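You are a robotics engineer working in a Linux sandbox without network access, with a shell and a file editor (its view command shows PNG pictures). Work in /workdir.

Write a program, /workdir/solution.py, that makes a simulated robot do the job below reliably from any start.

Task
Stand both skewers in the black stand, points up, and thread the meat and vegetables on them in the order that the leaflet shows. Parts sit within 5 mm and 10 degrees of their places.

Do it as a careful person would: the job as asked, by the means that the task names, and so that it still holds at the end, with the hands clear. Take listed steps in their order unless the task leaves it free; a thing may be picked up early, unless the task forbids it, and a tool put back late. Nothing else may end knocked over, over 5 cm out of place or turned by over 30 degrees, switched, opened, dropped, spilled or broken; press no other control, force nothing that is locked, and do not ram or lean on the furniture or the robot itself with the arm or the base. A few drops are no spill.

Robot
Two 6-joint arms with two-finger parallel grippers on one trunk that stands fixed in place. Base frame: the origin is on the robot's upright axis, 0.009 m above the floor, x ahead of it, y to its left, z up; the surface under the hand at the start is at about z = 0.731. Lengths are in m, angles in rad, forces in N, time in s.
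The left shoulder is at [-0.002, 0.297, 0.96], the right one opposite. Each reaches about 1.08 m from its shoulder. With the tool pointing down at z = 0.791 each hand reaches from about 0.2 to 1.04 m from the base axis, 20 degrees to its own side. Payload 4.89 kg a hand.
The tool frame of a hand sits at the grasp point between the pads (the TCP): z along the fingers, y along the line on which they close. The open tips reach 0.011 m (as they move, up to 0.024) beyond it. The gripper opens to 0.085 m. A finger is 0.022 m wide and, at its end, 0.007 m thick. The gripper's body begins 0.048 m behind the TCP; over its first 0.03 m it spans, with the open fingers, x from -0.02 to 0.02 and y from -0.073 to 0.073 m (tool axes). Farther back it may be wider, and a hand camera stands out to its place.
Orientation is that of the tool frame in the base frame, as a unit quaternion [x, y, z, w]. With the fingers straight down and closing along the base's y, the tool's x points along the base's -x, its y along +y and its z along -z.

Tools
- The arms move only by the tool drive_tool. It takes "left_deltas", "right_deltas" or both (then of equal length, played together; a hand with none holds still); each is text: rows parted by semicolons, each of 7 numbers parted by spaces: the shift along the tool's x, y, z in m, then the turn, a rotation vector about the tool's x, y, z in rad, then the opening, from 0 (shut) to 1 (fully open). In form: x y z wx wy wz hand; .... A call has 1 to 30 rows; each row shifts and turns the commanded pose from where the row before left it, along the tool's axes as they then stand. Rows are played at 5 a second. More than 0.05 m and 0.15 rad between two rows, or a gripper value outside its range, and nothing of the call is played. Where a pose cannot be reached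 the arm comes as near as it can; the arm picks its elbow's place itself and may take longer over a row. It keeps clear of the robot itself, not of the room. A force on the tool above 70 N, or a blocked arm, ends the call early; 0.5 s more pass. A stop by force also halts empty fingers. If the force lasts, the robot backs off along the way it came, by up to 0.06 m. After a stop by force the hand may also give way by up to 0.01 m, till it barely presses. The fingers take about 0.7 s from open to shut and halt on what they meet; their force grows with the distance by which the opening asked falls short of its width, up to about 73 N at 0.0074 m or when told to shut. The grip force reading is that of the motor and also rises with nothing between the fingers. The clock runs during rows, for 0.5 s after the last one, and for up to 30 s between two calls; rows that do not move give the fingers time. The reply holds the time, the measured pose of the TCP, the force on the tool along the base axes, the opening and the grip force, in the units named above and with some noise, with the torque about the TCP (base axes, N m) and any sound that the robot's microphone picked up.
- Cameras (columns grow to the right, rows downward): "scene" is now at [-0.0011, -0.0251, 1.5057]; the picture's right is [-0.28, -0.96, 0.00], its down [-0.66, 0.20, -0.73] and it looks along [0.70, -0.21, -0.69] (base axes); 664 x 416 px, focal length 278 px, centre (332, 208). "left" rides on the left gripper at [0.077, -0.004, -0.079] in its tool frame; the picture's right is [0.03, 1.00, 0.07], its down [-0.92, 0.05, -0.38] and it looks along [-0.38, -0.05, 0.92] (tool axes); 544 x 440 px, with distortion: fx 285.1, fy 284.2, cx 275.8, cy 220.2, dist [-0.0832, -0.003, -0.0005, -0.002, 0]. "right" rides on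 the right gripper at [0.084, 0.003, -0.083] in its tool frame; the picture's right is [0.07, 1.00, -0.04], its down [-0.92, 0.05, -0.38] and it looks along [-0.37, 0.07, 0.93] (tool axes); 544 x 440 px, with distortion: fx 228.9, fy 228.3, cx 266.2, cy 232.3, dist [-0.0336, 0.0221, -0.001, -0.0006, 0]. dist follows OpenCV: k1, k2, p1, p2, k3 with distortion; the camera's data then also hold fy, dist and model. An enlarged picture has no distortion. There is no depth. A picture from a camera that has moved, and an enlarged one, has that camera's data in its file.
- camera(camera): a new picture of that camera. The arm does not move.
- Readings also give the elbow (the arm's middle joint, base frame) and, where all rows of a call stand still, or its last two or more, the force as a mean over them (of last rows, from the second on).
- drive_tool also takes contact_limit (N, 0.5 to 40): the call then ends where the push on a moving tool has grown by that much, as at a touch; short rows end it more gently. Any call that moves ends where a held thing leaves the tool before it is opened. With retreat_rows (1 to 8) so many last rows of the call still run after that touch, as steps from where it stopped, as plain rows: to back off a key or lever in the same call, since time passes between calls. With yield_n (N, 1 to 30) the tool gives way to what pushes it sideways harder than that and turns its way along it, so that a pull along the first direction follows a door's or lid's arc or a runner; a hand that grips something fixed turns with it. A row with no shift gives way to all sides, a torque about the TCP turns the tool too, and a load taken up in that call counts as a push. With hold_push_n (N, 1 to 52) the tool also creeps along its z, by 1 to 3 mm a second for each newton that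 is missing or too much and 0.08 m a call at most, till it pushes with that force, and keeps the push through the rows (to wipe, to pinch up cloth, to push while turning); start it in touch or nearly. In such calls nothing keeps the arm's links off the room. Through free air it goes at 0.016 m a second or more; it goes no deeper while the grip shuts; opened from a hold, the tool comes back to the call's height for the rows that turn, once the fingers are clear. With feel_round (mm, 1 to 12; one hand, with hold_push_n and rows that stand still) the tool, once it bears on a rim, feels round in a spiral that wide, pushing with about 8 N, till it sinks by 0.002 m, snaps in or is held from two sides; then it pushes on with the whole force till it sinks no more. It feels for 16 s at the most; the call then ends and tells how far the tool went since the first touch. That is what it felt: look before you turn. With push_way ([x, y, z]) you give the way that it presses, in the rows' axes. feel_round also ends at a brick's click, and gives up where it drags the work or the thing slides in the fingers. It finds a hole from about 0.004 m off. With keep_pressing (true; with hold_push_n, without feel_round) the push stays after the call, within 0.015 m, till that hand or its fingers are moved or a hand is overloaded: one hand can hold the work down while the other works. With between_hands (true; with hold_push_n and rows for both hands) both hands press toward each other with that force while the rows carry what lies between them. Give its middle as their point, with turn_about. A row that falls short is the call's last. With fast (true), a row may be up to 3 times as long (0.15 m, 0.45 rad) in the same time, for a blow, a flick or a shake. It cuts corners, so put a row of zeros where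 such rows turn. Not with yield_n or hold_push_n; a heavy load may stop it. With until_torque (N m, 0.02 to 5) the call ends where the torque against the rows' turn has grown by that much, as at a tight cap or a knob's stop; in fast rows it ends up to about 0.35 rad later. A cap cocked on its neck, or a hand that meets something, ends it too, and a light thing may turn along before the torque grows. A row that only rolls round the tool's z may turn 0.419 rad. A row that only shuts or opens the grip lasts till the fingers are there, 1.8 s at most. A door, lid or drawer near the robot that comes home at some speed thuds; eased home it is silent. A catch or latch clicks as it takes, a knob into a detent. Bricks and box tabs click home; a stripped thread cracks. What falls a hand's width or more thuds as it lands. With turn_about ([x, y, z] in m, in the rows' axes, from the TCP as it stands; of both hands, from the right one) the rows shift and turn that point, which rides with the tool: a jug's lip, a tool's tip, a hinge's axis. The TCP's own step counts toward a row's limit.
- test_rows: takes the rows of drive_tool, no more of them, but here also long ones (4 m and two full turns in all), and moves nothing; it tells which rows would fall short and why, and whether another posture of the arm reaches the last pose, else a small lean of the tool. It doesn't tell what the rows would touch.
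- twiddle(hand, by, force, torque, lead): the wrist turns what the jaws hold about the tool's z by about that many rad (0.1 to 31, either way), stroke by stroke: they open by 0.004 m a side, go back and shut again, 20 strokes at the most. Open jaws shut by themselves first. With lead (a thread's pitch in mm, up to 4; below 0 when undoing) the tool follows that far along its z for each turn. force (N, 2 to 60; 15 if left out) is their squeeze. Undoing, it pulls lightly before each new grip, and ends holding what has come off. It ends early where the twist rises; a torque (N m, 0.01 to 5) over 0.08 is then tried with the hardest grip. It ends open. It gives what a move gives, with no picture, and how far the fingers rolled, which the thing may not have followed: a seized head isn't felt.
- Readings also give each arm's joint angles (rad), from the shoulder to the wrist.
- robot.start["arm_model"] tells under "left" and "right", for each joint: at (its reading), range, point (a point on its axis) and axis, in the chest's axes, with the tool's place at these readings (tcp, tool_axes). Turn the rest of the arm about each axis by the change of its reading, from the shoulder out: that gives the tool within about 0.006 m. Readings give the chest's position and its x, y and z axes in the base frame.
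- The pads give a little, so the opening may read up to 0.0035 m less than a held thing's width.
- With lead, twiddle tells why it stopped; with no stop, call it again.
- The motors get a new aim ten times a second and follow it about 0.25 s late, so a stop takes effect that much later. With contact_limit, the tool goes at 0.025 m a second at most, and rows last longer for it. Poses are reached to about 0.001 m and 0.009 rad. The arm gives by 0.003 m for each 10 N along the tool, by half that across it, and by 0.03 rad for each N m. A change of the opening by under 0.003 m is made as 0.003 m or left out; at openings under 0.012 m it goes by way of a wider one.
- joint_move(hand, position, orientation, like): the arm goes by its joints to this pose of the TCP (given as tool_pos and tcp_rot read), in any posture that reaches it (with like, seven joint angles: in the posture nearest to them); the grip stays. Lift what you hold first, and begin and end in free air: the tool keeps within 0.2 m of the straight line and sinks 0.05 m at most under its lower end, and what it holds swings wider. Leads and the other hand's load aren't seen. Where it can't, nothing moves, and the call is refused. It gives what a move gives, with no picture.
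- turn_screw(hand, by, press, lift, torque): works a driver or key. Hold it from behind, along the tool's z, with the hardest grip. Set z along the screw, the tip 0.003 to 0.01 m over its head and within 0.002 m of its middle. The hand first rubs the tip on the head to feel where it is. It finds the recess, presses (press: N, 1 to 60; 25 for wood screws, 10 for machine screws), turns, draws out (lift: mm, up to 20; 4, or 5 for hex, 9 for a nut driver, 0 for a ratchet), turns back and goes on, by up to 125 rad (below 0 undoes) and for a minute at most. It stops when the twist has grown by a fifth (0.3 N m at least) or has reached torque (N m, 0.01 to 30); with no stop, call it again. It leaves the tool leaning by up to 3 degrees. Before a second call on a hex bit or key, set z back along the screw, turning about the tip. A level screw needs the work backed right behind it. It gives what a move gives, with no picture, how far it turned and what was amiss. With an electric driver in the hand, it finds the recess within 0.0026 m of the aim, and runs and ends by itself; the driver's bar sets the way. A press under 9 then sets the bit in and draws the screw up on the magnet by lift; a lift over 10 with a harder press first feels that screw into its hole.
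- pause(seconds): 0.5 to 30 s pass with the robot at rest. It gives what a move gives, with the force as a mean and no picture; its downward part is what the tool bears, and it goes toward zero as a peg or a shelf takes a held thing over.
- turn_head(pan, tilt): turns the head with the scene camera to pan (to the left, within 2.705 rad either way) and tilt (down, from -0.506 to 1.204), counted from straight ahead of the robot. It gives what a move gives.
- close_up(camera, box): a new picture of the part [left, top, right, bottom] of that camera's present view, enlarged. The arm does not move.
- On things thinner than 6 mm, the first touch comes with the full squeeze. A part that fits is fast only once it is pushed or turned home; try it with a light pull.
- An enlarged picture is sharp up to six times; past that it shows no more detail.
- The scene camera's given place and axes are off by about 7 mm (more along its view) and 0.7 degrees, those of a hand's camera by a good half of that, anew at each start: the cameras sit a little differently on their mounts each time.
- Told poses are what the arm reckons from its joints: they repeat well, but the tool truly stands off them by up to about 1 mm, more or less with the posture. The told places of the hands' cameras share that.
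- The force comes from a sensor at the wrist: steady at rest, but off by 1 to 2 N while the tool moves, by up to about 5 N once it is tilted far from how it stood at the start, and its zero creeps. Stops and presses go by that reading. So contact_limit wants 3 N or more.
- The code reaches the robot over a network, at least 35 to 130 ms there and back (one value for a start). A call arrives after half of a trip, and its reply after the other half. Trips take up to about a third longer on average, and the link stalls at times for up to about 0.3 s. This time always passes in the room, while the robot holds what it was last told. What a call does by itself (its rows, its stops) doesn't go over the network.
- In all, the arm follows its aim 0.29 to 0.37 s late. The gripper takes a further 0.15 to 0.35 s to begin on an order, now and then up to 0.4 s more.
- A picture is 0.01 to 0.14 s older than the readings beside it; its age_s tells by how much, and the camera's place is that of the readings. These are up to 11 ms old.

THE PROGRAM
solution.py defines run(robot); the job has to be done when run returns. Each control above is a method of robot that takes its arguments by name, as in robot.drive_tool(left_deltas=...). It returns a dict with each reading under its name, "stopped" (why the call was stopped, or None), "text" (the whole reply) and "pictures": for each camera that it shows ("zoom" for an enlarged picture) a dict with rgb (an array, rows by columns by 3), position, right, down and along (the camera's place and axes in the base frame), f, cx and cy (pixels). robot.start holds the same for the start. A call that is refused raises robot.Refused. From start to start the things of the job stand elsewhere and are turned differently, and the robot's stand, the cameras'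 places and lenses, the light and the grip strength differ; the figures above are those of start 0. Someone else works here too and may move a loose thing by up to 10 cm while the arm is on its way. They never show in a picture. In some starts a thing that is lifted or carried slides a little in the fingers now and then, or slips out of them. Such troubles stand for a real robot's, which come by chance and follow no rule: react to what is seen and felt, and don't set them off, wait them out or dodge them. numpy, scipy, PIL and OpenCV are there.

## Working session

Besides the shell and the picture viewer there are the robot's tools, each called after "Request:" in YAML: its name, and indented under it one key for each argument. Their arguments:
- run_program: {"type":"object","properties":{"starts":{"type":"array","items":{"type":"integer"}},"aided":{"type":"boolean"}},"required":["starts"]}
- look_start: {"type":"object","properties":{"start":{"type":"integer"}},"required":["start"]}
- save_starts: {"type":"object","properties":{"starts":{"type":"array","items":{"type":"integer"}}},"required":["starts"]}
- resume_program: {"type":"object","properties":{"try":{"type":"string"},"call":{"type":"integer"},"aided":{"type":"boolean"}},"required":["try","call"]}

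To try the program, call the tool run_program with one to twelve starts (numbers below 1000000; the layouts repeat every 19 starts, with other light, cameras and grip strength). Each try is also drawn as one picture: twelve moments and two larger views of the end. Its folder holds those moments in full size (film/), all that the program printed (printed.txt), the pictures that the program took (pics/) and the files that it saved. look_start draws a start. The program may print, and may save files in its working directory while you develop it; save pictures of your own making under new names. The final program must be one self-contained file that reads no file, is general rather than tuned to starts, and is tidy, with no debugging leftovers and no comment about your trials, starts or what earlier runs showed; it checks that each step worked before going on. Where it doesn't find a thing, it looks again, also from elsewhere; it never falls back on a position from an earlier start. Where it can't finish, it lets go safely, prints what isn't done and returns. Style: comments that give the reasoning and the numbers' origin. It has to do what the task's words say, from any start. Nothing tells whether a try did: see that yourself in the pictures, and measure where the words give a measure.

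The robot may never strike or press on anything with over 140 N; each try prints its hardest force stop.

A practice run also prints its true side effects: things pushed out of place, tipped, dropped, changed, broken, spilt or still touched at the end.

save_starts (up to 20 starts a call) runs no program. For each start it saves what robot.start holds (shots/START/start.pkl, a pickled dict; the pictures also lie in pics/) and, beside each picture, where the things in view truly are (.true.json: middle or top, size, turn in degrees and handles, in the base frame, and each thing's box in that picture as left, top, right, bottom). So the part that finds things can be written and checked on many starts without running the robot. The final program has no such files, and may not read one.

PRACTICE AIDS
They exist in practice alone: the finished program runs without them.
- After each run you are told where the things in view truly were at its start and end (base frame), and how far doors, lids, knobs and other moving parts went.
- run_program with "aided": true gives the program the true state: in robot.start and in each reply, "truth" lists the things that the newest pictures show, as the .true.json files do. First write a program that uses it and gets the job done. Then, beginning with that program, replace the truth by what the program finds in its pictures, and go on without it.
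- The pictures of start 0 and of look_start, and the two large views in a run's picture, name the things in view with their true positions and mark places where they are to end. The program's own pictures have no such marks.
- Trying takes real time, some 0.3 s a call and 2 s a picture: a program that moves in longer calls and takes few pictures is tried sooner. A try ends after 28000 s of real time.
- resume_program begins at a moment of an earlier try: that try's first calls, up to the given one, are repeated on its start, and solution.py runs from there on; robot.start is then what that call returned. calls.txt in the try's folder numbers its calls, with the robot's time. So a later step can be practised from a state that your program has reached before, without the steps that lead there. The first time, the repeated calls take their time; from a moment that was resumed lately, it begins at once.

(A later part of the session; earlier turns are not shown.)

```bash
cd /workdir/dev/parts && cat 60_table.py 70_plan.py
```

```text
# ---------------------------------------------------------------- what is on the table

SAME_PLACE = 22 * MM  # the middles of two pieces, or of two handles, are farther apart than this
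LIKELY = 0.42         # food scores more than this, shadows and stains less


@dataclass(eq=False)
class Block:
    """An upright prism under this pose: a rectangle with the half sizes core, grown by a radius."""
    pose: Pose
    radius: float
    core: tuple = (0, 0)

    def beside(self, points):
        beyond = np.abs(self.pose.inverse()(points)[..., :2]) - self.core
        return np.linalg.norm(np.maximum(beyond, 0), axis=-1) - self.radius


def hand_balls(opening):
    """Rows of x, y, z (tool axes) and radius of balls that cover the gripper and its camera."""
    half = opening / 2 / MM
    tip = 24 - 57 + np.sqrt(57 ** 2 - (half - 5) ** 2)  # the fingers swing on 57 mm links
    finger = [(x, half + 3.5, tip - back, 3.5) for x in (-9, 0, 9) for back in (2, 10, 19, 28, 37)]
    finger += [(0, half + 5, tip - 28, 11), (0, half + 10, tip - 48, 15), (0, 54, -60, 20), (0, 22, -62, 21)]
    body = [(0, 0, -z, 42) for z in (100, 135, 170, 205)] + [(80, 0, -98, 27), (-42, 0, -100, 24)]
    return MM * np.vstack([finger, np.multiply(finger, [1, -1, 1, 1]), body])


class Table:
    """Where the things were last seen, and how far the job has come."""
    LEAFLET_LEAN, LEAFLET_TOP = 30 * DEG, 0.27

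    def __init__(self):
        self.z = 0.731  # as the task gives it, until it is measured
        self.plates = {}
        self.leaflet_feet = (WITHIN_REACH[1], [WITHIN_REACH[0][1]] * 2)  # x as a function of y
        self.skewers = []  # those that still lie
        self.pieces = []   # every guess, so one place may be listed as several kinds
        self.stacks = {}   # for each socket that holds a skewer, the pieces on it

    def socket(self, side):
        return self.plates[STAND](SOCKETS[side])

    def point(self, side):
        return self.socket(side) + UP * SHAFT[1]

    def seat(self, side):
        """Where the next piece comes to rest."""
        return self.socket(side) + UP * (GUARD[1] + sum(kind.height for kind in self.stacks[side]))

    def plate_blocks(self):
        return [Block(pose + UP * plate.top, plate.corner, plate.core) for plate, pose in self.plates.items()]

    def ground(self, place):
        return max([self.z] + [block.pose.p[2] for block in self.plate_blocks() if block.beside(place) < 0])

    def settled(self, piece):
        """A measured piece made to lie exactly on its surface, which is known better than it was seen."""
        kind, pose = piece.kind, piece.pose
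        if angle_between(pose.axis, UP) < 9 * DEG:  # on a board's edge a piece leans by twice that or more
            pose = Pose(pose.p, turn_onto(pose.axis, UP) @ pose.m)
        foot = pose(kind.shape)[:, 2].min()
        drop = min((foot - self.ground(pose.p + kind.radius * spin[0]) for spin in spins(360, 45)), key=abs)
        return Piece(kind, pose + -drop * UP if abs(drop) < 7 * MM else pose, piece.score)

    def before_leaflets(self, points):
        x, y, z = np.moveaxis(points, -1, 0)
        before = np.interp(y, *self.leaflet_feet) - x
        return before * np.cos(self.LEAFLET_LEAN) + (z - self.z) * np.sin(self.LEAFLET_LEAN)

    def trace_leaflets(self, pairs):
        """Find the leaflets' lower edge from the details of their print that two views share."""
        found = [points[gaps < 1.5 * MM] for points, gaps in itertools.starmap(crossing, pairs)]
        x, y, z = np.vstack(found).T
        feet = x - (z - self.z) * np.tan(self.LEAFLET_LEAN)
        printed = (z > self.z + 0.05) & (z < self.z + self.LEAFLET_TOP) & (feet < WITHIN_REACH[0][1] + 0.1)
        stations = np.arange(*WITHIN_REACH[1], 0.01)
        line = []
        for station in stations:
            gaps = np.where(printed, np.abs(y - station), np.inf)
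            nearest = np.argsort(gaps)[:40]
            line.append(np.median(feet[nearest]) if gaps[nearest[10]] < 0.1 else WITHIN_REACH[0][1] + 0.1)
        self.leaflet_feet = (stations, line)

    def in_sight(self, view, place):
        """Whether a place on the table is in this view, with no food on a skewer in front of it."""
        if not view.shows(view.pixels(place), 0.02 * view.scale(place)):
            return False
        for side in self.stacks:
            column = view.pixels(np.linspace(self.socket(side), self.seat(side), 20))
            if np.linalg.norm(column - view.pixels(place), axis=1).min() < 0.032 * view.scale(self.seat(side)):
                return False
        return True

    def note_plates(self, view, plates):
        """Take each plate's best fit that lies on the open table; the large board comes before the small."""
        for plate in plates:
            self.plates.pop(plate, None)
        for plate in plates:
            for pose, fit in find_plate(view, plate, self.z):
                if fit > 0.3 and self.ground(pose.p) == self.z and self.before_leaflets(pose.p) > 0.03:
                    self.plates[plate] = pose
                    break

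    def note_skewers(self, views):
        self.skewers, wanted = [], len(SOCKETS) - len(self.stacks)
        found = [guess for view in views if wanted for guess in find_skewers(view, self.z + SKEWER_ON_REST)
                 if self.in_sight(view, guess[1].p) and self.before_leaflets(at_height(guess[1].p, self.z)) > 0]
        for _, skewer in sorted(found, key=lambda guess: -guess[0]):
            # The rest's wood can pass for brass, and a shaft that crosses it for another skewer.
            twice = any(apart(other.inverse()(skewer([UP * GUARD[1], UP * 0.12])), UP).max() < 12 * MM
                        for other in self.skewers)
            if not twice and len(self.skewers) < wanted:
                log('skewer seen', _, skewer.p, skewer.axis)  #dbg
                self.skewers.append(skewer)

    def note_pieces(self, views, fallen_too):
        """What these views cannot show is remembered."""
        self.pieces = [piece for piece in self.pieces if not any(self.in_sight(view, piece.pose.p) for view in views)]
        for view, on_its_side in itertools.product(views, {False, fallen_too}):
            for piece in find_pieces(view, self, on_its_side):
                place = piece.pose.p
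                if REST in self.plates and Block(self.plates[REST], 0, REST.core).beside(place) < 0.02:
                    piece.score -= 0.15  # its wooden bars can pass for food
                if piece.score > 0.25 and self.in_sight(view, place) and self.before_leaflets(place) > 0.005:
                    self.pieces.append(piece)

    def forget(self, place):
        self.pieces = [piece for piece in self.pieces if apart(piece.pose.p, place) > SAME_PLACE]

    def free_spots(self):
        """Places on the boards, those farthest from other food first."""
        spots = [self.plates[board]([x, y, board.top]) for board in (LARGE_BOARD, SMALL_BOARD) if board in self.plates
                 for x, y in itertools.product(*np.outer(board.core - 0.03, np.linspace(-1, 1, 4)))]
        taken = [piece.pose.p for piece in self.pieces if piece.score > LIKELY]
        return sorted(spots, key=lambda spot: -min((apart(spot, place) for place in taken), default=0))

    def blocks(self, but=None):
        """All that the hand has to keep off, but for the piece, skewer or socket that it works on."""
        blocks = self.plate_blocks() + [Block(Pose(self.z * UP), np.inf)]
        if REST in self.plates:  # its two bars
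            blocks += [Block(self.plates[REST] @ Pose(MM * np.array([0, y, 31])), 6 * MM, (45 * MM, 0))
                       for y in (-73, 73)]
        for side in range(len(SOCKETS)):
            blocks.append(Block(Pose(self.socket(side)), 12 * MM))
            if side in self.stacks and side != but:
                blocks += [Block(Pose(self.seat(side)), AUBERGINE.radius + 2 * MM),
                           Block(Pose(self.point(side)), SHAFT[2] + 4 * MM)]
        for skewer in self.skewers:
            if not (isinstance(but, Pose) and apart(skewer.p, but.p) < SAME_PLACE):
                blocks += [Block(Pose(skewer(UP * (low + high) / 2) + UP * radius, rot(UP * bearing(skewer.axis))),
                                 MM, ((high - low) / 2, radius)) for low, high, radius in (TANG, HANDLE, GUARD, SHAFT)]
        for piece in self.pieces:
            if piece.score > LIKELY and not (isinstance(but, Piece) and apart(piece.pose.p, but.pose.p) < SAME_PLACE):
                top = piece.pose(piece.kind.shape)[:, 2].max()
                blocks.append(Block(Pose(at_height(piece.pose.p, top + 2 * MM)), piece.kind.radius + MM))
        return blocks

    def room(self, arm, pose, opening, blocks):
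        """The least gap around the hand and the wrist. Heights are known better, so gaps above count fourfold."""
        balls = hand_balls(opening)
        points = np.vstack([pose(balls[:, :3]), arm.posture(pose)[1]])
        radii = np.append(balls[:, 3], [0.062] * 4)
        gaps = [np.maximum(self.before_leaflets(points), points[:, 2] - self.z - self.LEAFLET_TOP) - radii]
        for block in blocks:
            above = points[:, 2] - block.pose.p[2]
            direct = np.hypot(np.maximum(block.beside(points), 0), np.maximum(above, 0))
            gaps.append(np.maximum(direct - radii, 4 * (above - radii)))
        return np.min(gaps)
# ---------------------------------------------------------------- choosing how to hold things

# At this tilt a skewer passes in front of the hand's camera, and the wrist stays 40 mm over the table.
FOOD_TILT = 49 * DEG
PAD_CORNER = MM * np.array([-9, 0, 21])     # 2.5 mm inside the pads' lowest corner at that tilt
PAD_MIDDLE = MM * np.array([-3, 0, 15])     # a shaft through here runs across the whole pad
CAMERA_EDGE = MM * np.array([97, 0, -82])   # where the camera's housing comes nearest to a skewer
SHAFT_GRIP = GUARD[1] + 24 * MM             # the pads just clear the guard
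TRAVEL = 0.34                               # over the table: the skewers' points, a piece, and 0.05 of sinking
SKEWER_TRAVEL = TRAVEL + 0.06               # a held skewer hangs so much lower than a piece
TIGHT, ROOMY = 1.5 * MM, 8 * MM


@dataclass(eq=False)
class Visit:
    """A pose of the hand among the things, reached straight down from a gate above them."""
    arm: Arm
    pose: Pose
    gate: Pose
    opening: float
    cost: float

    @property
    def winding(self):
        """Which way the wrist is wound. With the camera on top it is near one of its two stops."""
        return round(self.arm.posture(self.pose)[0][6] / np.pi)


def cheapest(visits):
    return min(filter(None, visits), key=lambda visit: visit.cost, default=None)


def visit(table, arm, pose, opening, blocks, cost=0.0, height=TRAVEL):
    """The visit to this pose, dearer where it is tight or far; None if it cannot be made."""
    if not arm.posture(pose):
        return None
    room = table.room(arm, pose, opening, blocks)
    if room < TIGHT:
        return None
    inward = arm.inward(pose)
    for drawn_in in (0, 0.04):
        gate = Pose(at_height(pose.p, table.z + height) + drawn_in * inward, pose.m)
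        # The pose has to stay in reach when a last look shifts it a little.
        spare = [Pose(pose.p - 5 * MM * inward, rot(UP * turn * DEG) @ pose.m) for turn in (-2, 2)]
        if arm.reaches(gate, pose, *spare):
            slant = [Pose(p, pose.m) for p in np.linspace(pose.p, gate.p, 5)] if drawn_in else []
            if all(arm.posture(step) and table.room(arm, step, opening, blocks) > TIGHT for step in slant):
                stretch = max(0.9 - arm.posture(gate)[0][3], 0)
                return Visit(arm, pose, gate, opening, cost + max(ROOMY - room, 0) / MM + 5 * stretch + 50 * drawn_in)
    return None


def width_between_pads(piece, axes):
    shape = piece.kind.shape
    return piece.kind.girth + np.ptp(piece.pose(shape) @ axes[:, 1]) - np.ptp(shape[:, 0])


def downward(axes):
    """Down, as nearly as the plane of the pads allows."""
    return unit(np.cross(np.cross(UP, axes[:, 1]), axes[:, 1]))


def holds_on_piece(table, arm, piece, tilt):
    """Visits that put the pads on a piece's sides, the hand at this tilt against its bore."""
    kind, blocks = piece.kind, table.blocks(but=piece)
    for flip, degrees in itertools.product((0, np.pi), range(0, 360, 10)):
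        frame = piece.pose.m @ rot(AHEAD * flip)
        axes = frame @ hand_axes(degrees * DEG, tilt)
        if axes[2, 2] > -0.6 or abs(axes[2, 1]) > 0.45:  # the hand, or one finger, would be too low
            continue
        # A square piece taken across its corners may turn and come loose.
        askew = abs((degrees + 45) % 90 - 45) / 4 * kind.square + 12 * abs(axes[2, 1])
        sideways = 1.5 * (1 - unit(piece.pose.p - arm.base) @ axes[:, 2])
        # The pads' lower corner goes 5 mm over the piece's foot, but no deeper than keeps its middle on them.
        down = -frame[:, 2] if frame[2, 2] > 0.7 else downward(axes)
        depth = min((kind.shape @ (down @ frame)).max() - 5 * MM, 11 * MM)
        corner = PAD_CORNER * [np.clip(-2 * down @ axes[:, 0], -1, 1), 1, 1]
        for higher, play in itertools.product((0, 4 * MM, 9 * MM), (14 * MM, 8 * MM)):
            pose = pose_with(axes, corner, piece.pose.p + (depth - higher) * down)
            cost = askew + sideways + 20 * higher / kind.height + (14 * MM - play) / (4 * MM)
            found = visit(table, arm, pose, width_between_pads(piece, axes) + play, blocks, cost)
            yield found
            if not arm.posture(pose) or found and found.cost < cost + 1.5:
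                break


def upright_grip(tool, piece):
    """A piece's pose in the tool's frame, its z taken as the end of the bore that is nearer the camera."""
    grip = tool.inverse() @ piece
    return grip if grip.axis @ CAMERA_EDGE > 0 else Pose(grip.p, grip.m @ rot(AHEAD * np.pi))


def righting(grip):
    """The hand's axes that make the held thing stand upright, with the fingers heading straight ahead."""
    return rot(-UP * bearing(grip.m[2])) @ grip.m.T


def way_onto_skewer(table, hold, side, kind, grip):
    """The visit that sets a piece from this hold on its seat; grip is the piece's pose in the tool's frame."""
    axes, blocks = righting(grip), table.blocks(but=side)
    corner, camera = (np.array([PAD_CORNER, CAMERA_EDGE]) - grip.p) @ axes.T
    # Where the pads stand out under the piece, it is let go a little higher and slides home.
    place = table.seat(side) + UP * max(kind.height / 2, 4 * MM - corner[2])
    if camera[0] > -2 * SHAFT[2] and place[2] + camera[2] < table.point(side)[2] + 0.03:
        return None
    normal = bearing(table.plates[STAND].m[:, 0])
    ways = [visit(table, hold.arm, pose_with(rot(UP * (normal + degrees * DEG)) @ axes, grip.p, place),
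                  kind.girth + 14 * MM, blocks, abs(degrees) / 15) for degrees in range(-80, 81, 5)]
    for way in filter(None, ways):  # a lightly held piece creeps while the wrist rolls it over
        way.cost += 3 * abs(way.winding - hold.winding)
    return cheapest(ways)


def best_hold(table, arms, piece, side):
    """The best hold from which a piece can go straight onto this skewer."""
    holds = []
    for arm in arms:
        dearest_first = sorted(filter(None, holds_on_piece(table, arm, piece, FOOD_TILT)), key=lambda hold: -hold.cost)
        for hold in {hold.winding: hold for hold in dearest_first}.values():
            way = way_onto_skewer(table, hold, side, piece.kind, upright_grip(hold.pose, piece.pose))
            if way:
                hold.cost += way.cost
                holds.append(hold)
    return cheapest(holds)


def detour(table, arms, piece, side):
    """The two visits that take a piece anyhow and set it down on a board so that best_hold finds a way."""
    holds = [cheapest(holds_on_piece(table, arm, piece, tilt))
             for arm in arms for tilt in (0, FOOD_TILT / 2, FOOD_TILT, np.pi / 2, np.pi - FOOD_TILT)]
    kind, pose, blocks = piece.kind, piece.pose, table.blocks(but=piece)
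    laid = turn_onto(pose.axis, UP) @ pose.m if pose.axis[2] > 0.7 else pose.m
    for spot, degrees in itertools.product(table.free_spots()[:10], sorted(range(-180, 180, 30), key=abs)):
        axes = rot(UP * degrees * DEG) @ laid
        there = Pose(spot - UP * (kind.shape @ axes[2]).min(), axes)
        ways = {visit(table, hold.arm, there @ pose.inverse() @ hold.pose, hold.opening, blocks, hold.cost): hold
                for hold in holds if hold}
        way = cheapest(ways)
        onward = way and best_hold(table, arms, Piece(kind, there, piece.score), side)
        if onward and table.room(onward.arm, onward.pose, onward.opening, blocks) > 3 * TIGHT:
            return ways[way], way
    raise Setback(f"the {kind.name} cannot be taken")


def hold_on_skewer(table, arm, skewer):
    """The visit that takes a lying skewer by its shaft, the fingers slanting toward the handle.

    At 45 degrees to the shaft, the hand is as steep when the skewer stands as when it lies.
    Off its rest the shaft lies low, and is taken nearer the pads' corner.
    """
    axes = hand_axes(bearing(-skewer.axis), 45 * DEG - np.arcsin(skewer.axis[2]) / 2)
    return cheapest(visit(table, arm, pose_with(axes, point, skewer(UP * (SHAFT_GRIP + along))), 24 * MM,
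                          table.blocks(but=skewer), 3 * shallow + along / (2 * MM), SKEWER_TRAVEL)
                    for shallow, point in enumerate(np.linspace(PAD_MIDDLE, PAD_CORNER, 3)) for along in (0, 15 * MM))


def way_into_socket(table, arm, side, grip):
    """The visit that seats a held skewer. The hand comes from the side, so the head sees the other way across."""
    axes, blocks, socket = righting(grip), table.blocks(but=side), table.socket(side)
    turns = {degrees: rot(UP * (bearing(socket) - arm.side * degrees * DEG)) for degrees in range(35, 100, 5)}
    return cheapest(visit(table, arm, pose_with(turn @ axes, grip.p, socket), 34 * MM, blocks,
                          abs(degrees - 80) / 10, SKEWER_TRAVEL) for degrees, turn in turns.items())
```

```bash
cd /workdir/dev/parts && cat 75_look.py 78_held.py
```

```text
# ---------------------------------------------------------------- looking about

# The views for setting a hand's camera right. They see the same place with different parts of the
# picture and rolled both ways, which tells a shift of the camera from a turn. In degrees: heading,
# tilt and roll of the line of sight, how far the camera is turned from it, and then the distance.
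SETTING_VIEWS = ((-30, 55, 0, 30, 20, 0.7), (0, 40, -70, -30, 20, 0.38), (0, 40, -70, 30, -25, 0.38),
                 (-30, 40, -140, -30, 20, 0.45), (30, 25, -140, -30, -25, 0.38), (30, 55, 0, -30, 20, 0.7),
                 (0, 40, 70, 30, 20, 0.38), (0, 40, 70, -30, -25, 0.38), (-30, 25, 140, 30, -25, 0.38))
CAMERA_PITCH = 22 * DEG  # a hand's camera looks toward the fingers by this much
MIDDLE = np.mean(WITHIN_REACH, axis=1)


class Lookout:
    """The robot, and the ways in which it keeps its picture of the table up to date."""

    def __init__(self, robot):
        self.robot = robot
        self.arms = [Arm(robot, "right"), Arm(robot, "left")]
        self.head = Camera(robot, "scene")
        self.table = Table()

    def rise(self, arm, height=TRAVEL):
        """Straight up, or drawn in as far as the arm's reach asks."""
        top = Pose(at_height(arm.aim.p, self.table.z + height), arm.aim.m)
        if arm.aim.p[2] < top.p[2] - 0.01:
            tops = [top + drawn_in * arm.inward(top) for drawn_in in (0, 0.04, 0.08)]
            arm.move(next(filter(arm.posture, tops), top), step=0.02)

    def park(self, but=None):
        """Take the hands up, and out of the head's view and each other's way."""
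        for arm in self.arms:
            home = Pose(np.array([0.4, 0.55, 1.1] if arm.side > 0 else [0.32, -0.8, 1.1]), hand_axes(0, 0, 0))
            if arm is not but and apart(arm.aim.p, home.p) > 0.01:
                self.rise(arm)
                arm.swing(home)

    def views_from_above(self, place, radius):
        """Two pictures of a place by the nearer hand's camera, the second from 0.16 m nearer."""
        arm = min(self.arms, key=lambda arm: apart(arm.base, place))
        over = at_height(place, self.table.z + TRAVEL)
        for drawn_in, degrees in itertools.product((0, 0.08, 0.16), (10, 30)):
            heading = bearing(place - arm.base) - arm.side * degrees * DEG  # straight out, the wrist is at its stop
            poses = [Pose(over - (drawn_in + back) * level(heading), hand_axes(heading, FOOD_TILT))
                     for back in (0.16, 0)]
            if arm.reaches(*poses):
                self.park(but=arm)
                for pose in poses:
                    arm.swing(pose)
                    arm.jaws(arm.FULLY_OPEN)
                    yield arm.camera.look(place, radius)
                return

    def views_of_all(self):
        for y in np.arange(WITHIN_REACH[1][0] + 0.2, WITHIN_REACH[1][1] - 0.1, 0.2):
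            yield from self.views_from_above(np.array([MIDDLE[0], y, self.table.z]), 0.25)

    def locate_stand(self, views):
        """Take the stand's pose from the view that shows it best; no more are taken after a clear one."""
        table, stand, best = self.table, None, 0.35  # the hand may hide more than half of it
        last_seen = table.plates.get(STAND)
        for view in views:
            for pose, fit in find_plate(view, STAND, table.z, last_seen):
                # The fingers are black too, so a fit counts a tenth less for each 0.1 m that the stand would have moved.
                fit -= apart(pose.p, (last_seen or pose).p)
                if fit > best:
                    stand, best = pose, fit
            if stand: log('stand by', view.camera.name, best, (stand.p - (last_seen or stand).p) / MM, truth=('stand', stand.p + UP * 0.018))  #dbg
            if best > 0.55:
                break
        if not stand:
            raise Setback("the stand is not in sight")
        table.plates[STAND] = stand
        return stand

    def check_stand(self, arm):
        """Measure the stand with the hand that is to work on it, so that this arm's errors cancel."""
        old = self.table.plates[STAND]
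        close = arm.camera.look(old.p, 0.14)
        new = self.locate_stand([self.head.look(old.p, 0.25), close])
        if apart(old(SOCKETS), new(SOCKETS)).max() > 10 * MM:
            raise Setback("the stand has been moved")
        self.table.plates[STAND] = fit_outline(STAND.shape, new, [close.sight(STAND.tint)], SLIDE_AND_SPIN, 5 * MM)[0]
        keep('stand', view=close, old=old, new=new, stand=self.table.plates[STAND])  #dbg
        log('stand by hand', fit_outline(STAND.shape, new, [close.sight(STAND.tint)], SLIDE_AND_SPIN, 5 * MM)[1], truth=('stand', self.table.plates[STAND].p + UP * 0.018))  #dbg

    def setting_views(self, arm):
        target = self.table.plates[STAND].p + [0.15, 0.12 * arm.side, 0.09]  # between stand and leaflets
        self.park(but=arm)
        for heading, tilt, roll, aside, down, distance in SETTING_VIEWS:
            sight = hand_axes(bearing(target - arm.base) - arm.side * heading * DEG, tilt * DEG, -arm.side * roll * DEG)
            axes = sight @ rot(AHEAD * arm.side * aside * DEG) @ rot(LEFT * (CAMERA_PITCH + down * DEG))
            pose = pose_with(axes, arm.camera.mount.p, target - distance * sight[:, 2])
            with contextlib.suppress(Setback):  # some may be out of reach; the others suffice
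                arm.swing(pose)
                arm.move(pose)  # so that it stands quite still
                yield arm.camera.look(target, 0.2)

    def get_ready(self):
        """Try the grippers, set the cameras right, and measure the table's height and where the leaflets stand."""
        table = self.table
        self.park()
        for arm in self.arms:
            arm.jaws(0, rest=8)
            arm.strength = arm.feel()[0]
            arm.jaws(arm.FULLY_OPEN)
        self.robot.turn_head(pan=-0.2, tilt=0.75)  # toward MIDDLE
        stand = self.locate_stand(itertools.chain([self.head.look([*MIDDLE, table.z], 1)], self.views_of_all()))
        self.park()
        views = [self.head.look(stand.p - 0.08 * AHEAD, 0.2), self.head.look(stand.p + [0.17, 0, 0.13], 0.28)]
        hand_views = [view for arm in self.arms for view in self.setting_views(arm)]
        pairs = matched_features(views + hand_views)
        if len(pairs) < 10:
            raise Setback("the cameras see too little to be set right")
        correct_cameras(views + hand_views, pairs)
        sights = [view.sight(STAND.tint) for view in hand_views]
        stand, fit = fit_outline(STAND.shape, self.locate_stand(views), sights, (1, 1, 1, 0, 0, 1), 25 * MM)
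        log('ready', fit, stand.p, len(pairs), len(hand_views), [a.strength for a in self.arms], [c.error.p / MM for c in (self.head, *(a.camera for a in self.arms))], truth=('stand', stand.p + UP * 0.018))  #dbg
        if fit < 0.5:
            raise Setback("the cameras do not agree on where the stand is")
        table.plates[STAND], table.z = stand, stand.p[2]
        table.trace_leaflets(pairs)

    def survey(self, thorough):
        """Look over the whole table, since things may have been moved; if thorough, with the hands' cameras too."""
        table = self.table
        self.park()
        wide = self.head.look([*MIDDLE, table.z], 0.38)
        views = [self.head.look([MIDDLE[0], MIDDLE[1] + aside, table.z], 0.2) for aside in (0.45, 0, -0.45)]
        if thorough:
            views += self.views_of_all()
            self.park()
        stand = self.locate_stand([wide, *views])
        table.note_plates(wide, (REST, LARGE_BOARD, SMALL_BOARD))
        close = self.head.look(stand.p + 0.1 * UP, 0.13)
        for side in SIDES:
            if not table.stacks.get(side):
                table.stacks.pop(side, None)
                if sight_skewer(close, Pose(table.socket(side)), 4 * MM, 0.19)[1] > SKEWER_SHOWS:
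                    table.stacks[side] = []
        table.note_skewers(views)
        table.note_pieces(views, fallen_too=thorough)
        keep('survey', wide=wide, parts=views, table=table, stack=close)  #dbg
# ---------------------------------------------------------------- things in the hand

HELD = 0.3  # a held piece's outline fits better than this, empty fingers give half of it


class HeldSkewer:
    """A skewer between the pads; hold is the visit that took it, grip its pose in the tool's frame."""

    def __init__(self, hold, pose):
        self.hold, self.arm, self.grip = hold, hold.arm, hold.arm.pose.inverse() @ pose

    def in_hand(self):
        return abs(self.arm.width - 2 * SHAFT[2]) < 2 * MM


class HeldPiece:
    """A piece between the pads. Slides are measured against a first picture, so that errors of seeing cancel."""

    def __init__(self, hold, kind, pose):
        self.hold, self.arm, self.kind = hold, hold.arm, kind
        self.grip = self.first_grip = upright_grip(self.arm.pose, pose)
        self.grip.p[1] = 0  # the pads have pushed it into the middle
        self.last_seen = None
        self.first_sight = self.sight()
        if not self.first_sight or apart(self.grip.inverse()(self.first_sight[0]), UP) > 4 * MM:
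            raise Setback(f"the {kind.name} is not well between the fingers")

    def sight(self):
        """Its middle and the way of its bore as they look, in the tool's frame; None if it is not there."""
        kind, tool = self.kind, self.arm.pose
        held = tool @ self.grip
        view = self.arm.camera.look(held.p, 0.04)
        sights, forward = [facing_sight(view, kind, held)], unit(np.cross(tool.m[:, 1], view.pose.p - held.p))
        pose, fit = best_fit(kind.shape, [held + slide * MM * forward for slide in (0, -4, 4, -8, 8)],
                             sights, (1, 1, 1, 0, 0, kind.square), 4 * MM)
        if self.last_seen:  # a sheen blurs its size, so it keeps its distance unless another fits clearly better
            level_pose, level_fit = fit_outline(kind.shape, tool @ self.last_seen, sights, SLIDE, 4 * MM)
            if level_fit > max(fit - 0.15, HELD):
                pose, fit = level_pose, level_fit
        keep('sight', view=view, tool=tool, grip=self.grip, kind=kind.name, pose=pose, fit=fit)  #dbg
        log('  sight', fit, held.inverse()(pose.p) / MM)  #dbg
        seen = tool.inverse() @ pose
        if fit < HELD or np.linalg.norm(seen.p - self.first_grip.p) > 20 * MM:
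            return None
        self.last_seen = seen
        return seen.p, find_bore(view, kind, pose)[0] @ tool.m

    def in_hand(self):
        return self.arm.feel()[0] > self.arm.TOUCH or bool(self.sight())

    def has_slid(self):
        """Measure the grip anew; tells whether it has changed by more than the measuring errs."""
        sight, old = self.sight(), self.grip
        if not sight:
            raise Setback(f"the {self.kind.name} has slipped from the fingers")
        # Flat pads let it slide only in their plane, and tip only about the line on which they close.
        shift = (sight[0] - self.first_sight[0]) * [1, 0, 1]
        line = unit((self.arm.camera.mount.p - sight[0]) * [1, 0, 1])
        if abs(shift @ line) < 6 * MM:  # its distance is judged from its size, and no better than this
            shift -= (shift @ line) * line
        tip = np.arcsin(np.cross(self.first_sight[1], sight[1])[1])
        self.grip = Pose(self.first_grip.p + shift, rot(LEFT * tip * (abs(tip) > 12 * DEG)) @ self.first_grip.m)
        log('in hand', old.inverse()(self.grip.p) / MM, tip / DEG, self.arm.squeeze, truth=(self.kind.name, self.arm.pose(self.grip.p)))  #dbg
        return np.linalg.norm(self.grip.p - old.p) > 4.5 * MM or angle_between(self.grip.axis, old.axis) > 12 * DEG
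```

```bash
cd /workdir/dev/parts && cat 80_cook.py; cat ../faults.py ../wrap.py ../build.py
```

```text
# ---------------------------------------------------------------- doing the job

TRIES = 8  # for each skewer and each piece


class Cook(Lookout):
    def __init__(self, robot):
        super().__init__(robot)
        self.troubles = (Setback, robot.Refused)
        self.last_trouble = None
        self.tried = []  # what has been tried for, and where
        self.slips = collections.Counter()  # how often each kind did not come up with the fingers

    def tries_at(self, what, place):
        return sum(other is what and apart(place, there) < SAME_PLACE for other, there in self.tried)

    # ---- carrying and letting go

    @staticmethod
    def placing(arm, held, place):
        """The aim that makes a thing, now at the pose held, stand upright at this place."""
        return pose_with(turn_onto(held.axis, UP) @ arm.aim.m, arm.aim.inverse()(held.p), place)

    @staticmethod
    def let_go(way):
        """Open, draw the fingers back from the shaft, and rise to the gate."""
        arm = way.arm
        arm.jaws(way.opening)
        back = -15 * MM * arm.aim.axis
        arm.move(arm.aim + back, step=8 * MM)
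        arm.move(Pose(way.gate.p + back, arm.aim.m))

    def set_down(self, way):
        way.arm.carry(way.gate)
        way.arm.move(way.pose + 0.04 * UP, step=0.015)
        way.arm.lower(way.pose)
        self.let_go(way)

    def deliver(self, load, step):
        """Do a step with what the hand holds, several times if need be; failing that, put the thing back."""
        arm = load.arm
        for tries_left in (3, 2, 1, 0):
            try:
                return step()
            except self.troubles as trouble:
                log('! retry', trouble)  #dbg
                with contextlib.suppress(Setback):
                    self.rise(arm, load.hold.gate.p[2] - self.table.z)
                if not load.in_hand():
                    raise
                if not tries_left:
                    self.set_down(load.hold)
                    raise

    # ---- skewers

    def stand_skewer(self, side):
        """Whether it then stands is left to the next survey."""
        table, skewers = self.table, {}
        for skewer, arm in itertools.product(table.skewers, self.arms):
            hold = hold_on_skewer(table, arm, skewer)
            way = hold and way_into_socket(table, arm, side, hold.pose.inverse() @ skewer)
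            if way:
                hold.cost += way.cost + 10 * self.tries_at(arm, skewer.p)
                skewers[hold] = skewer
        hold = cheapest(skewers)
        if not hold:
            raise Setback("no skewer can be taken")
        self.tried.append((hold.arm, skewers[hold].p))
        load = self.take_skewer(hold, skewers[hold])
        self.deliver(load, lambda: self.insert(load, side))

    def take_skewer(self, hold, skewer):
        """Measure a skewer from the side and from above, and pick it up."""
        arm = hold.arm
        across = unit(np.cross(skewer.axis, UP))
        across *= np.sign(across @ (arm.base - skewer.p))
        arm.swing(hold.gate + 0.22 * across + (TRAVEL - SKEWER_TRAVEL) * UP)
        arm.jaws(hold.opening)
        views = [arm.camera.look(skewer(UP * 0.06), 0.11)]
        arm.swing(hold.gate)
        arm.move(hold.pose + 0.07 * UP, rest=1)
        views.append(arm.camera.look(skewer(UP * 0.04), 0.085))
        keep('take_skewer', views=views, skewer=skewer)  #dbg
        skewer = skewer_in_planes(skewer, [skewer_plane(view, skewer, 0.12) for view in views])
        skewer, contrast = slide_to_handle(views[1], skewer, 15 * MM)
        log('skewer', contrast, skewer.axis, truth=('steel', skewer(UP * 0.086)))  #dbg
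        hold = hold_on_skewer(self.table, arm, skewer)
        if contrast < 0.3 or not hold or not arm.reaches(arm.aim, hold.pose):
            raise Setback("the skewer is not where it was")
        arm.move(hold.pose + 25 * MM * UP)
        if arm.lower(hold.pose, 4 * MM) > 4 * MM:
            raise Setback("the fingers met something beside the skewer")
        arm.jaws(0)
        log('shut', arm.width, arm.squeeze, arm.force)  #dbg
        load = HeldSkewer(hold, skewer)
        if not load.in_hand():
            raise Setback("the fingers did not get the shaft")
        arm.move(arm.aim + 0.04 * UP, step=0.01)
        return load

    def insert(self, load, side):
        table, arm = self.table, load.arm
        self.rise(arm, SKEWER_TRAVEL)
        way = way_into_socket(table, arm, side, load.grip)
        if not way:
            raise Setback("the socket is out of reach")
        arm.carry(way.gate)
        arm.move(way.pose + UP * (18 * MM - TANG[0]), rest=2)
        if not load.in_hand():
            raise Setback("the skewer has slipped from the fingers")
        self.check_stand(arm)
        # The pads keep the shaft in the hand's middle plane; the head sees where it is in that plane.
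        # It sees the stand in the same picture, which tells by how much it errs.
        stand, socket = table.plates[STAND], table.socket(side)
        view = self.head.look(stand.p + 0.1 * UP, 0.15)
        seen = fit_outline(STAND.shape, stand, [view.sight(STAND.tint)], SLIDE_AND_SPIN, 8 * MM)[0]
        error = seen(SOCKETS[side]) - socket
        keep('insert', view=view, guess=arm.pose @ load.grip, error=error, stand=stand, side=side, tool=arm.pose)  #dbg
        eye, normal = skewer_plane(view, arm.pose @ load.grip + error, 0.19)
        held = skewer_in_planes(arm.pose @ load.grip, [(arm.pose.p, arm.pose.m[:, 1]), (eye - error, normal)])
        held = slide_to_handle(view, held, 15 * MM)[0]
        log('held', (held.p - arm.pose(load.grip.p)) / MM, held.axis, truth=('steel', held(UP * 0.086)))  #dbg
        load.grip = arm.pose.inverse() @ held
        if angle_between(held.axis, UP) > 4 * DEG:
            raise Setback("the skewer has turned in the fingers")
        seated = self.placing(arm, held, socket)
        # The socket's chamfer is 2 mm wide, and 10 N make the arm give by about that much.
        for aside in pattern(1.5 * MM, 3.5 * MM):
            arm.move(seated + aside + UP * (10 * MM - TANG[0]), rest=1)
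            arm.lower(seated + aside + -10 * MM * UP, force=10)
            log('inserted', (arm.pose.p - seated.p) / MM, arm.force)  #dbg
            if arm.pose.p[2] - seated.p[2] < -TANG[0] / 2:
                return self.let_go(way)
        raise Setback("the skewer did not go into its socket")

    # ---- food

    def thread_next(self, side):
        table = self.table
        kind = RECIPES[side][len(table.stacks[side])]
        guess = max((piece for piece in table.pieces if piece.kind is kind), default=None,
                    key=lambda piece: piece.score * 0.8 ** self.tries_at(kind, piece.pose.p))
        if not guess:
            raise Setback(f"no {kind.name} is in sight")
        self.tried.append((kind, guess.pose.p))
        piece = self.inspect(guess)
        hold = best_hold(table, self.arms, piece, side)
        if not hold:
            hold, way = detour(table, self.arms, piece, side)
            log('! detour', kind.name, hold.cost, way.pose.p)  #dbg
            self.deliver(self.take_piece(hold, piece), lambda: (self.rise(hold.arm), self.set_down(way)))
            table.forget(piece.pose.p)
            return
        load = self.take_piece(hold, piece)
        try:
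            self.deliver(load, lambda: self.thread(load, side))
        except self.troubles:
            # It may have slipped over the point, and so have got there all the same.
            if apart(hold.arm.aim.p, table.socket(side)) > 0.05 or self.shows_on_seat(load, side) < 0.35:
                raise
        else:
            if self.shows_on_seat(load, side) < 0.1:
                raise Setback(f"the {kind.name} is not on the skewer")
        table.stacks[side].append(kind)
        table.forget(piece.pose.p)

    def inspect(self, guess):
        """Measure a piece from close by, and make sure that no other kind fits it better."""
        kind, place = guess.kind, guess.pose.p
        views = list(self.views_from_above(place, 0.06))
        if not views:
            raise Setback(f"the {kind.name} is out of reach")
        piece = max((measure_piece(views, other, place) for other in KINDS), key=lambda piece: piece.score)
        keep('inspect', views=views, guess=guess, piece=piece)  #dbg
        log('inspect', kind.name, guess.score, piece.kind.name, piece.score, piece.pose.axis, truth=(kind.name, piece.pose.p))  #dbg
        if piece.kind is not kind or piece.score < LIKELY:
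            self.tried += [(kind, place)] * 2
            raise Setback(f"no {kind.name} is where one seemed to be")
        return self.table.settled(piece)

    def take_piece(self, hold, piece):
        arm, kind = hold.arm, piece.kind
        self.park(but=arm)
        arm.swing(hold.gate)
        arm.opening = hold.opening
        arm.move(hold.pose + 0.05 * UP, rest=1)
        view = arm.camera.look(piece.pose.p, 0.045)
        pose, fit = fit_outline(kind.shape, piece.pose, [close_sight(view, kind, piece.pose.p)], SLIDE, 6 * MM)
        keep('last', view=view, piece=piece, pose=pose, fit=fit)  #dbg
        log('last look', arm.name, hold.cost, bearing(hold.pose.axis) / DEG, fit, (pose.p - piece.pose.p) / MM, truth=(kind.name, pose.p))  #dbg
        if fit < 0.35:
            raise Setback(f"the {kind.name} is not where it was")
        hold.pose += pose.p - piece.pose.p
        arm.move(hold.pose + -0.04 * downward(hold.pose.m))
        if arm.lower(hold.pose, 3 * MM) > 3 * MM:
            raise Setback(f"the fingers met something beside the {kind.name}")
        # One slip may be chance; after more, this kind is held a little more firmly.
        arm.pinch(width_between_pads(piece, hold.pose.m), np.clip(self.slips[kind] - 1, 0, 3))
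        load = HeldPiece(hold, kind, pose)
        with contextlib.suppress(Setback):
            arm.move(arm.aim + 0.04 * UP, step=0.01, rest=2)
            if not load.has_slid():
                return load
        self.slips[kind] += 1
        if load.in_hand():
            arm.lower(hold.pose)
        raise Setback(f"the {kind.name} did not come up with the fingers")

    def thread(self, load, side):
        table, arm, kind = self.table, load.arm, load.kind
        self.rise(arm)
        way = way_onto_skewer(table, load.hold, side, kind, load.grip)
        if not way:
            raise Setback(f"the {kind.name} cannot reach its seat as it is held")
        height = way.pose(load.grip.p)[2]
        to_point = table.point(side)[2] + kind.height / 2 - height
        aside = way.gate + 0.19 * arm.inward(way.gate)  # from here the piece does not hide the stand
        arm.carry(aside)
        arm.move(aside)
        self.check_stand(arm)
        place = at_height(table.socket(side), height)
        arm.carry(way.gate)
        arm.move(pose_with(way.pose.m, load.grip.p, place + UP * (to_point + 20 * MM)), step=0.01, rest=2)
        if load.has_slid():
            raise Setback(f"the {kind.name} has slid in the fingers")
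        seated = self.placing(arm, arm.pose @ load.grip, place)
        arm.move(seated + UP * (to_point + 7 * MM), step=0.01, rest=1)
        # The grip is too light for a miss to be felt: the point would push the piece up between the pads.
        if arm.lower(seated + UP * (to_point - 10 * MM)) > 0 or load.has_slid():
            raise Setback(f"the point missed the {kind.name}'s bore")
        arm.lower(seated + UP * (to_point - kind.height))
        arm.lower(seated + 7 * MM * UP, 5 * MM)
        arm.lower(seated, MM)
        log('seated', (arm.pose.p - seated.p) / MM, arm.force, arm.squeeze)  #dbg
        self.let_go(way)

    def shows_on_seat(self, load, side):
        """How clearly the hand, from above the skewer, sees the piece on its seat."""
        kind = load.kind
        place = self.table.seat(side) + UP * kind.height / 2
        view = load.arm.camera.look(place, 0.05)
        pose, fit = best_fit(kind.shape, [Pose(place, turn) for turn in upright_turns(kind)],
                             [facing_sight(view, kind, Pose(place))], SLIDE_AND_SPIN, 4 * MM)
        keep('after', view=view, kind=kind.name, place=place)  #dbg
        log('on seat', fit, skin_match(view, kind, pose), truth=(kind.name, pose.p))  #dbg
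        return fit * skin_match(view, kind, pose)

    # ---- the whole job

    def steps_left(self):
        """For each unfinished skewer its next layer (-1 is to stand it up) and its side, in the leaflet's order."""
        stacks = self.table.stacks
        steps = [(len(stacks[side]) if side in stacks else -1, side) for side in SIDES]
        return sorted((layer, side) for layer, side in steps if layer < len(RECIPES[side]))

    def attempt(self, step, *arguments):
        """Tells whether the step went well. If not, the fingers let go of whatever they still touch."""
        try:
            step(*arguments)
            return True
        except self.troubles as trouble:
            log('! SETBACK', step.__name__, arguments, trouble)  #dbg
            self.last_trouble = trouble
            for arm in self.arms:
                arm.jaws(min(max(arm.opening, arm.width + 8 * MM), arm.FULLY_OPEN))
            return False

    def work(self):
        if not any(self.attempt(self.get_ready) for _ in range(3)):
            return
        tries = collections.Counter()

        def next_step():
            return next((step for step in self.steps_left() if tries[step] < TRIES), None)

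        while next_step() and any(self.attempt(self.survey, again or tries[next_step()] > 1) for again in range(3)):
            step = next_step()
            if step:
                tries[step] += 1
                self.attempt(self.stand_skewer if step[0] < 0 else self.thread_next, step[1])


def run(robot):
    cook = Cook(robot)
    cook.work()
    for layer, side in cook.steps_left():
        lacking = ", ".join(kind.name for kind in RECIPES[side][max(layer, 0):])
        print(f"Not done: the {('left', 'right')[side]} skewer {'is not in the stand and ' * (layer < 0)}lacks {lacking}.")
    if cook.steps_left():
        print(f"The last trouble: {cook.last_trouble}.")
    cook.attempt(cook.park)
# ======== fault injection
import zlib
_F = dict(rng=None, drop=None, seen=set())
P_DROP, P_MOVE = PD, PM
def _rng(robot):
    if _F['rng'] is None: _F['rng'] = np.random.default_rng(zlib.crc32(robot.start['pictures']['scene']['rgb'].tobytes()) + SEED)
    return _F['rng']
def _fault(robot, name, k):
    d = _F['drop']
    if d and name == 'drive_tool':
        key = next(x for x in k if x.endswith('deltas')); rows = [r.split() for r in k[key].split(';')]
        if d[0] < len(rows) - 4:
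            for r in rows[max(d[0], 0):-1]: r[-1] = '%.6f' % (float(r[-1]) + 0.16)
            k[key] = ';'.join(' '.join(r) for r in rows + [['0'] * 6 + rows[-1][-1:]] * min(4, 30 - len(rows))); _F['drop'] = None
            log('! FAULT drop', d[1])
        else: d[0] -= len(rows)
def _patch(name, before=None, after=None):
    old = getattr(Cook, name)
    def new(self, *a):
        if before: a = before(self, *a) or a
        r = old(self, *a)
        if after: after(self, r, *a)
        return r
    setattr(Cook, name, new)
def _once(self, tag, p):
    key = (tag, tuple(self.steps_left()))
    if key in _F['seen']: return False
    _F['seen'].add(key); return _rng(self.robot).random() < p
def _shift(self): r = _rng(self.robot); return level(r.uniform(0, 6.28)) * r.uniform(.01, .1)
def _arm_drop(self, r, *a):
    if _once(self, 'drop', P_DROP): n = int(_rng(self.robot).integers(0, 42)); _F['drop'] = [n, n]
def _move_stand(self, *a):
    if _once(self, 'stand', P_MOVE / 2):
        s = _shift(self); self.table.plates[STAND] += s; log('! FAULT stand', s / MM)
def _move_guess(self, guess):
    if _once(self, 'guess', P_MOVE / 2):
        s = _shift(self); guess.pose += s; log('! FAULT guess', s / MM)
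def _move_piece(self, r, guess):
    if _once(self, 'piece', P_MOVE / 2):
        s = _shift(self); r.pose += s; log('! FAULT piece', s / MM)
        for p in self.table.pieces:
            if apart(p.pose.p, r.pose.p - s) < SAME_PLACE: p.pose += s
def _move_skewers(self, side):
    if _once(self, 'skewer', P_MOVE):
        s = _shift(self); t = self.table; t.skewers = [k + s for k in t.skewers]; log('! FAULT skewers', s / MM)
        if REST in t.plates: t.plates[REST] += s
_patch('take_piece', after=_arm_drop); _patch('take_skewer', after=_arm_drop)
_patch('thread', _move_stand); _patch('insert', _move_stand); _patch('inspect', _move_guess, _move_piece); _patch('stand_skewer', _move_skewers)
_patch('survey', lambda self, *a: _F.update(drop=None))
# ======== dev wrapper
import pickle, time, traceback
np.set_printoptions(precision=3, suppress=True, linewidth=200)
_S = dict(t=0, truth=[], kept=[], seen=[], out=None, tools={})
def _fmt(v):
    if isinstance(v, (float, np.floating)): return '%.3g' % v
    if isinstance(v, np.ndarray): return str(v.round(1 if np.abs(v).max() > 1.5 else 3))
    if isinstance(v, (list, tuple)): return '(' + ' '.join(map(_fmt, v)) + ')'
    return str(v)
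def log(*a, truth=None):
    s = ''
    if truth:
        c = [t for t in _S['truth'] if truth[0] in t['name']]
        if c:
            t = min(c, key=lambda t: np.linalg.norm(truth[1] - t['centre'])); s = '| err %s tilt %s' % (((truth[1] - t['centre']) / MM).round(1), t.get('tilt'))
    line = ' '.join(['%6.1f' % _S['t'], *map(_fmt, a), s])
    if _S['out'] is None: _S['out'] = open('log.txt', 'w')
    print(line, file=_S['out'], flush=True)
    if str(a[0]).startswith('!'): print(line[:110])
def _plain(v):
    if isinstance(v, View): return dict(_='view', rgb=cv2.imencode('.png', v.rgb)[1], p=v.pose.p, m=v.pose.m, f=v.f, c=v.centre, cam=v.camera.name, truth=getattr(v, 'truth', None))
    if isinstance(v, Pose): return dict(_='pose', p=v.p.copy(), m=v.m.copy())
    if isinstance(v, Piece): return dict(_='piece', kind=v.kind.name, pose=_plain(v.pose), score=v.score)
    if isinstance(v, Table): return dict(_='table', z=v.z, plates=[_plain(v.plates.get(p)) for p in (STAND, REST, LARGE_BOARD, SMALL_BOARD)], feet=v.leaflet_feet, skewers=_plain(getattr(v, 'skewers', [])), pieces=_plain(v.pieces), stacks={k: len(s) for k, s in v.stacks.items()})
    if isinstance(v, (list, tuple)): return [_plain(x) for x in v]
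    return v
def keep(tag, **k): _S['kept'].append(dict(tag=tag, t=_S['t'], **{n: _plain(v) for n, v in k.items()}))
_init = View.__init__
def _init2(self, *a): _init(self, *a); self.truth = _S['truth']
View.__init__ = _init2
_run = run
def _fault(robot, name, k): pass
def run(robot):
    trace = []
    class Spy:
        start = robot.start; Refused = robot.Refused
        def __getattr__(s, name):
            def call(**k):
                _fault(robot, name, k)
                r = getattr(robot, name)(**k)
                _S['t'] = r.get('time_s', _S['t'])
                if name in ('close_up', 'camera'): _S['truth'] = r.get('truth') or []
                trace.append(dict(call=name, t=_S['t'], args=k, **{n: v for n, v in r.items() if n not in ('pictures', 'text')}))
                extra = [l[:130] for l in r['text'].split('\n') if l and not l.startswith(('left', 'right', 'chest', 'head', 'time')) and 'changed by as much' not in l]
                if extra and name != 'close_up': log('   >', name, *extra)
                return r
            return call
    t0 = time.time()
    try: _run(Spy())
    except Exception: print(traceback.format_exc()[-700:])
    log('! end; real', time.time() - t0, 'cpu', time.process_time())
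    pickle.dump(_S['kept'], open('kept.pkl', 'wb'))
    pickle.dump(trace, open('trace.pkl', 'wb'))
import glob,sys
src='\n\n'.join(open(f).read() for f in sorted(glob.glob('/workdir/dev/parts/*.py')))
open('/workdir/dev/main.py','w').write(src+'\n\ndef log(*a,**k): pass\ndef keep(*a,**k): pass\n')
if 'final' in sys.argv: open('/workdir/solution.py','w').write(''.join(l for l in src.splitlines(True) if '#dbg' not in l))
if 'dev' in sys.argv: open('/workdir/solution.py','w').write(src+'\n\n'+open('/workdir/dev/wrap.py').read())
if 'faults' in sys.argv:
    pd,pm,seed=sys.argv[sys.argv.index('faults')+1:][:3]
    open('/workdir/solution.py','w').write(src+'\n\n'+open('/workdir/dev/wrap.py').read()+open('/workdir/dev/faults.py').read().replace('PD, PM',pd+', '+pm).replace('SEED',seed))
```

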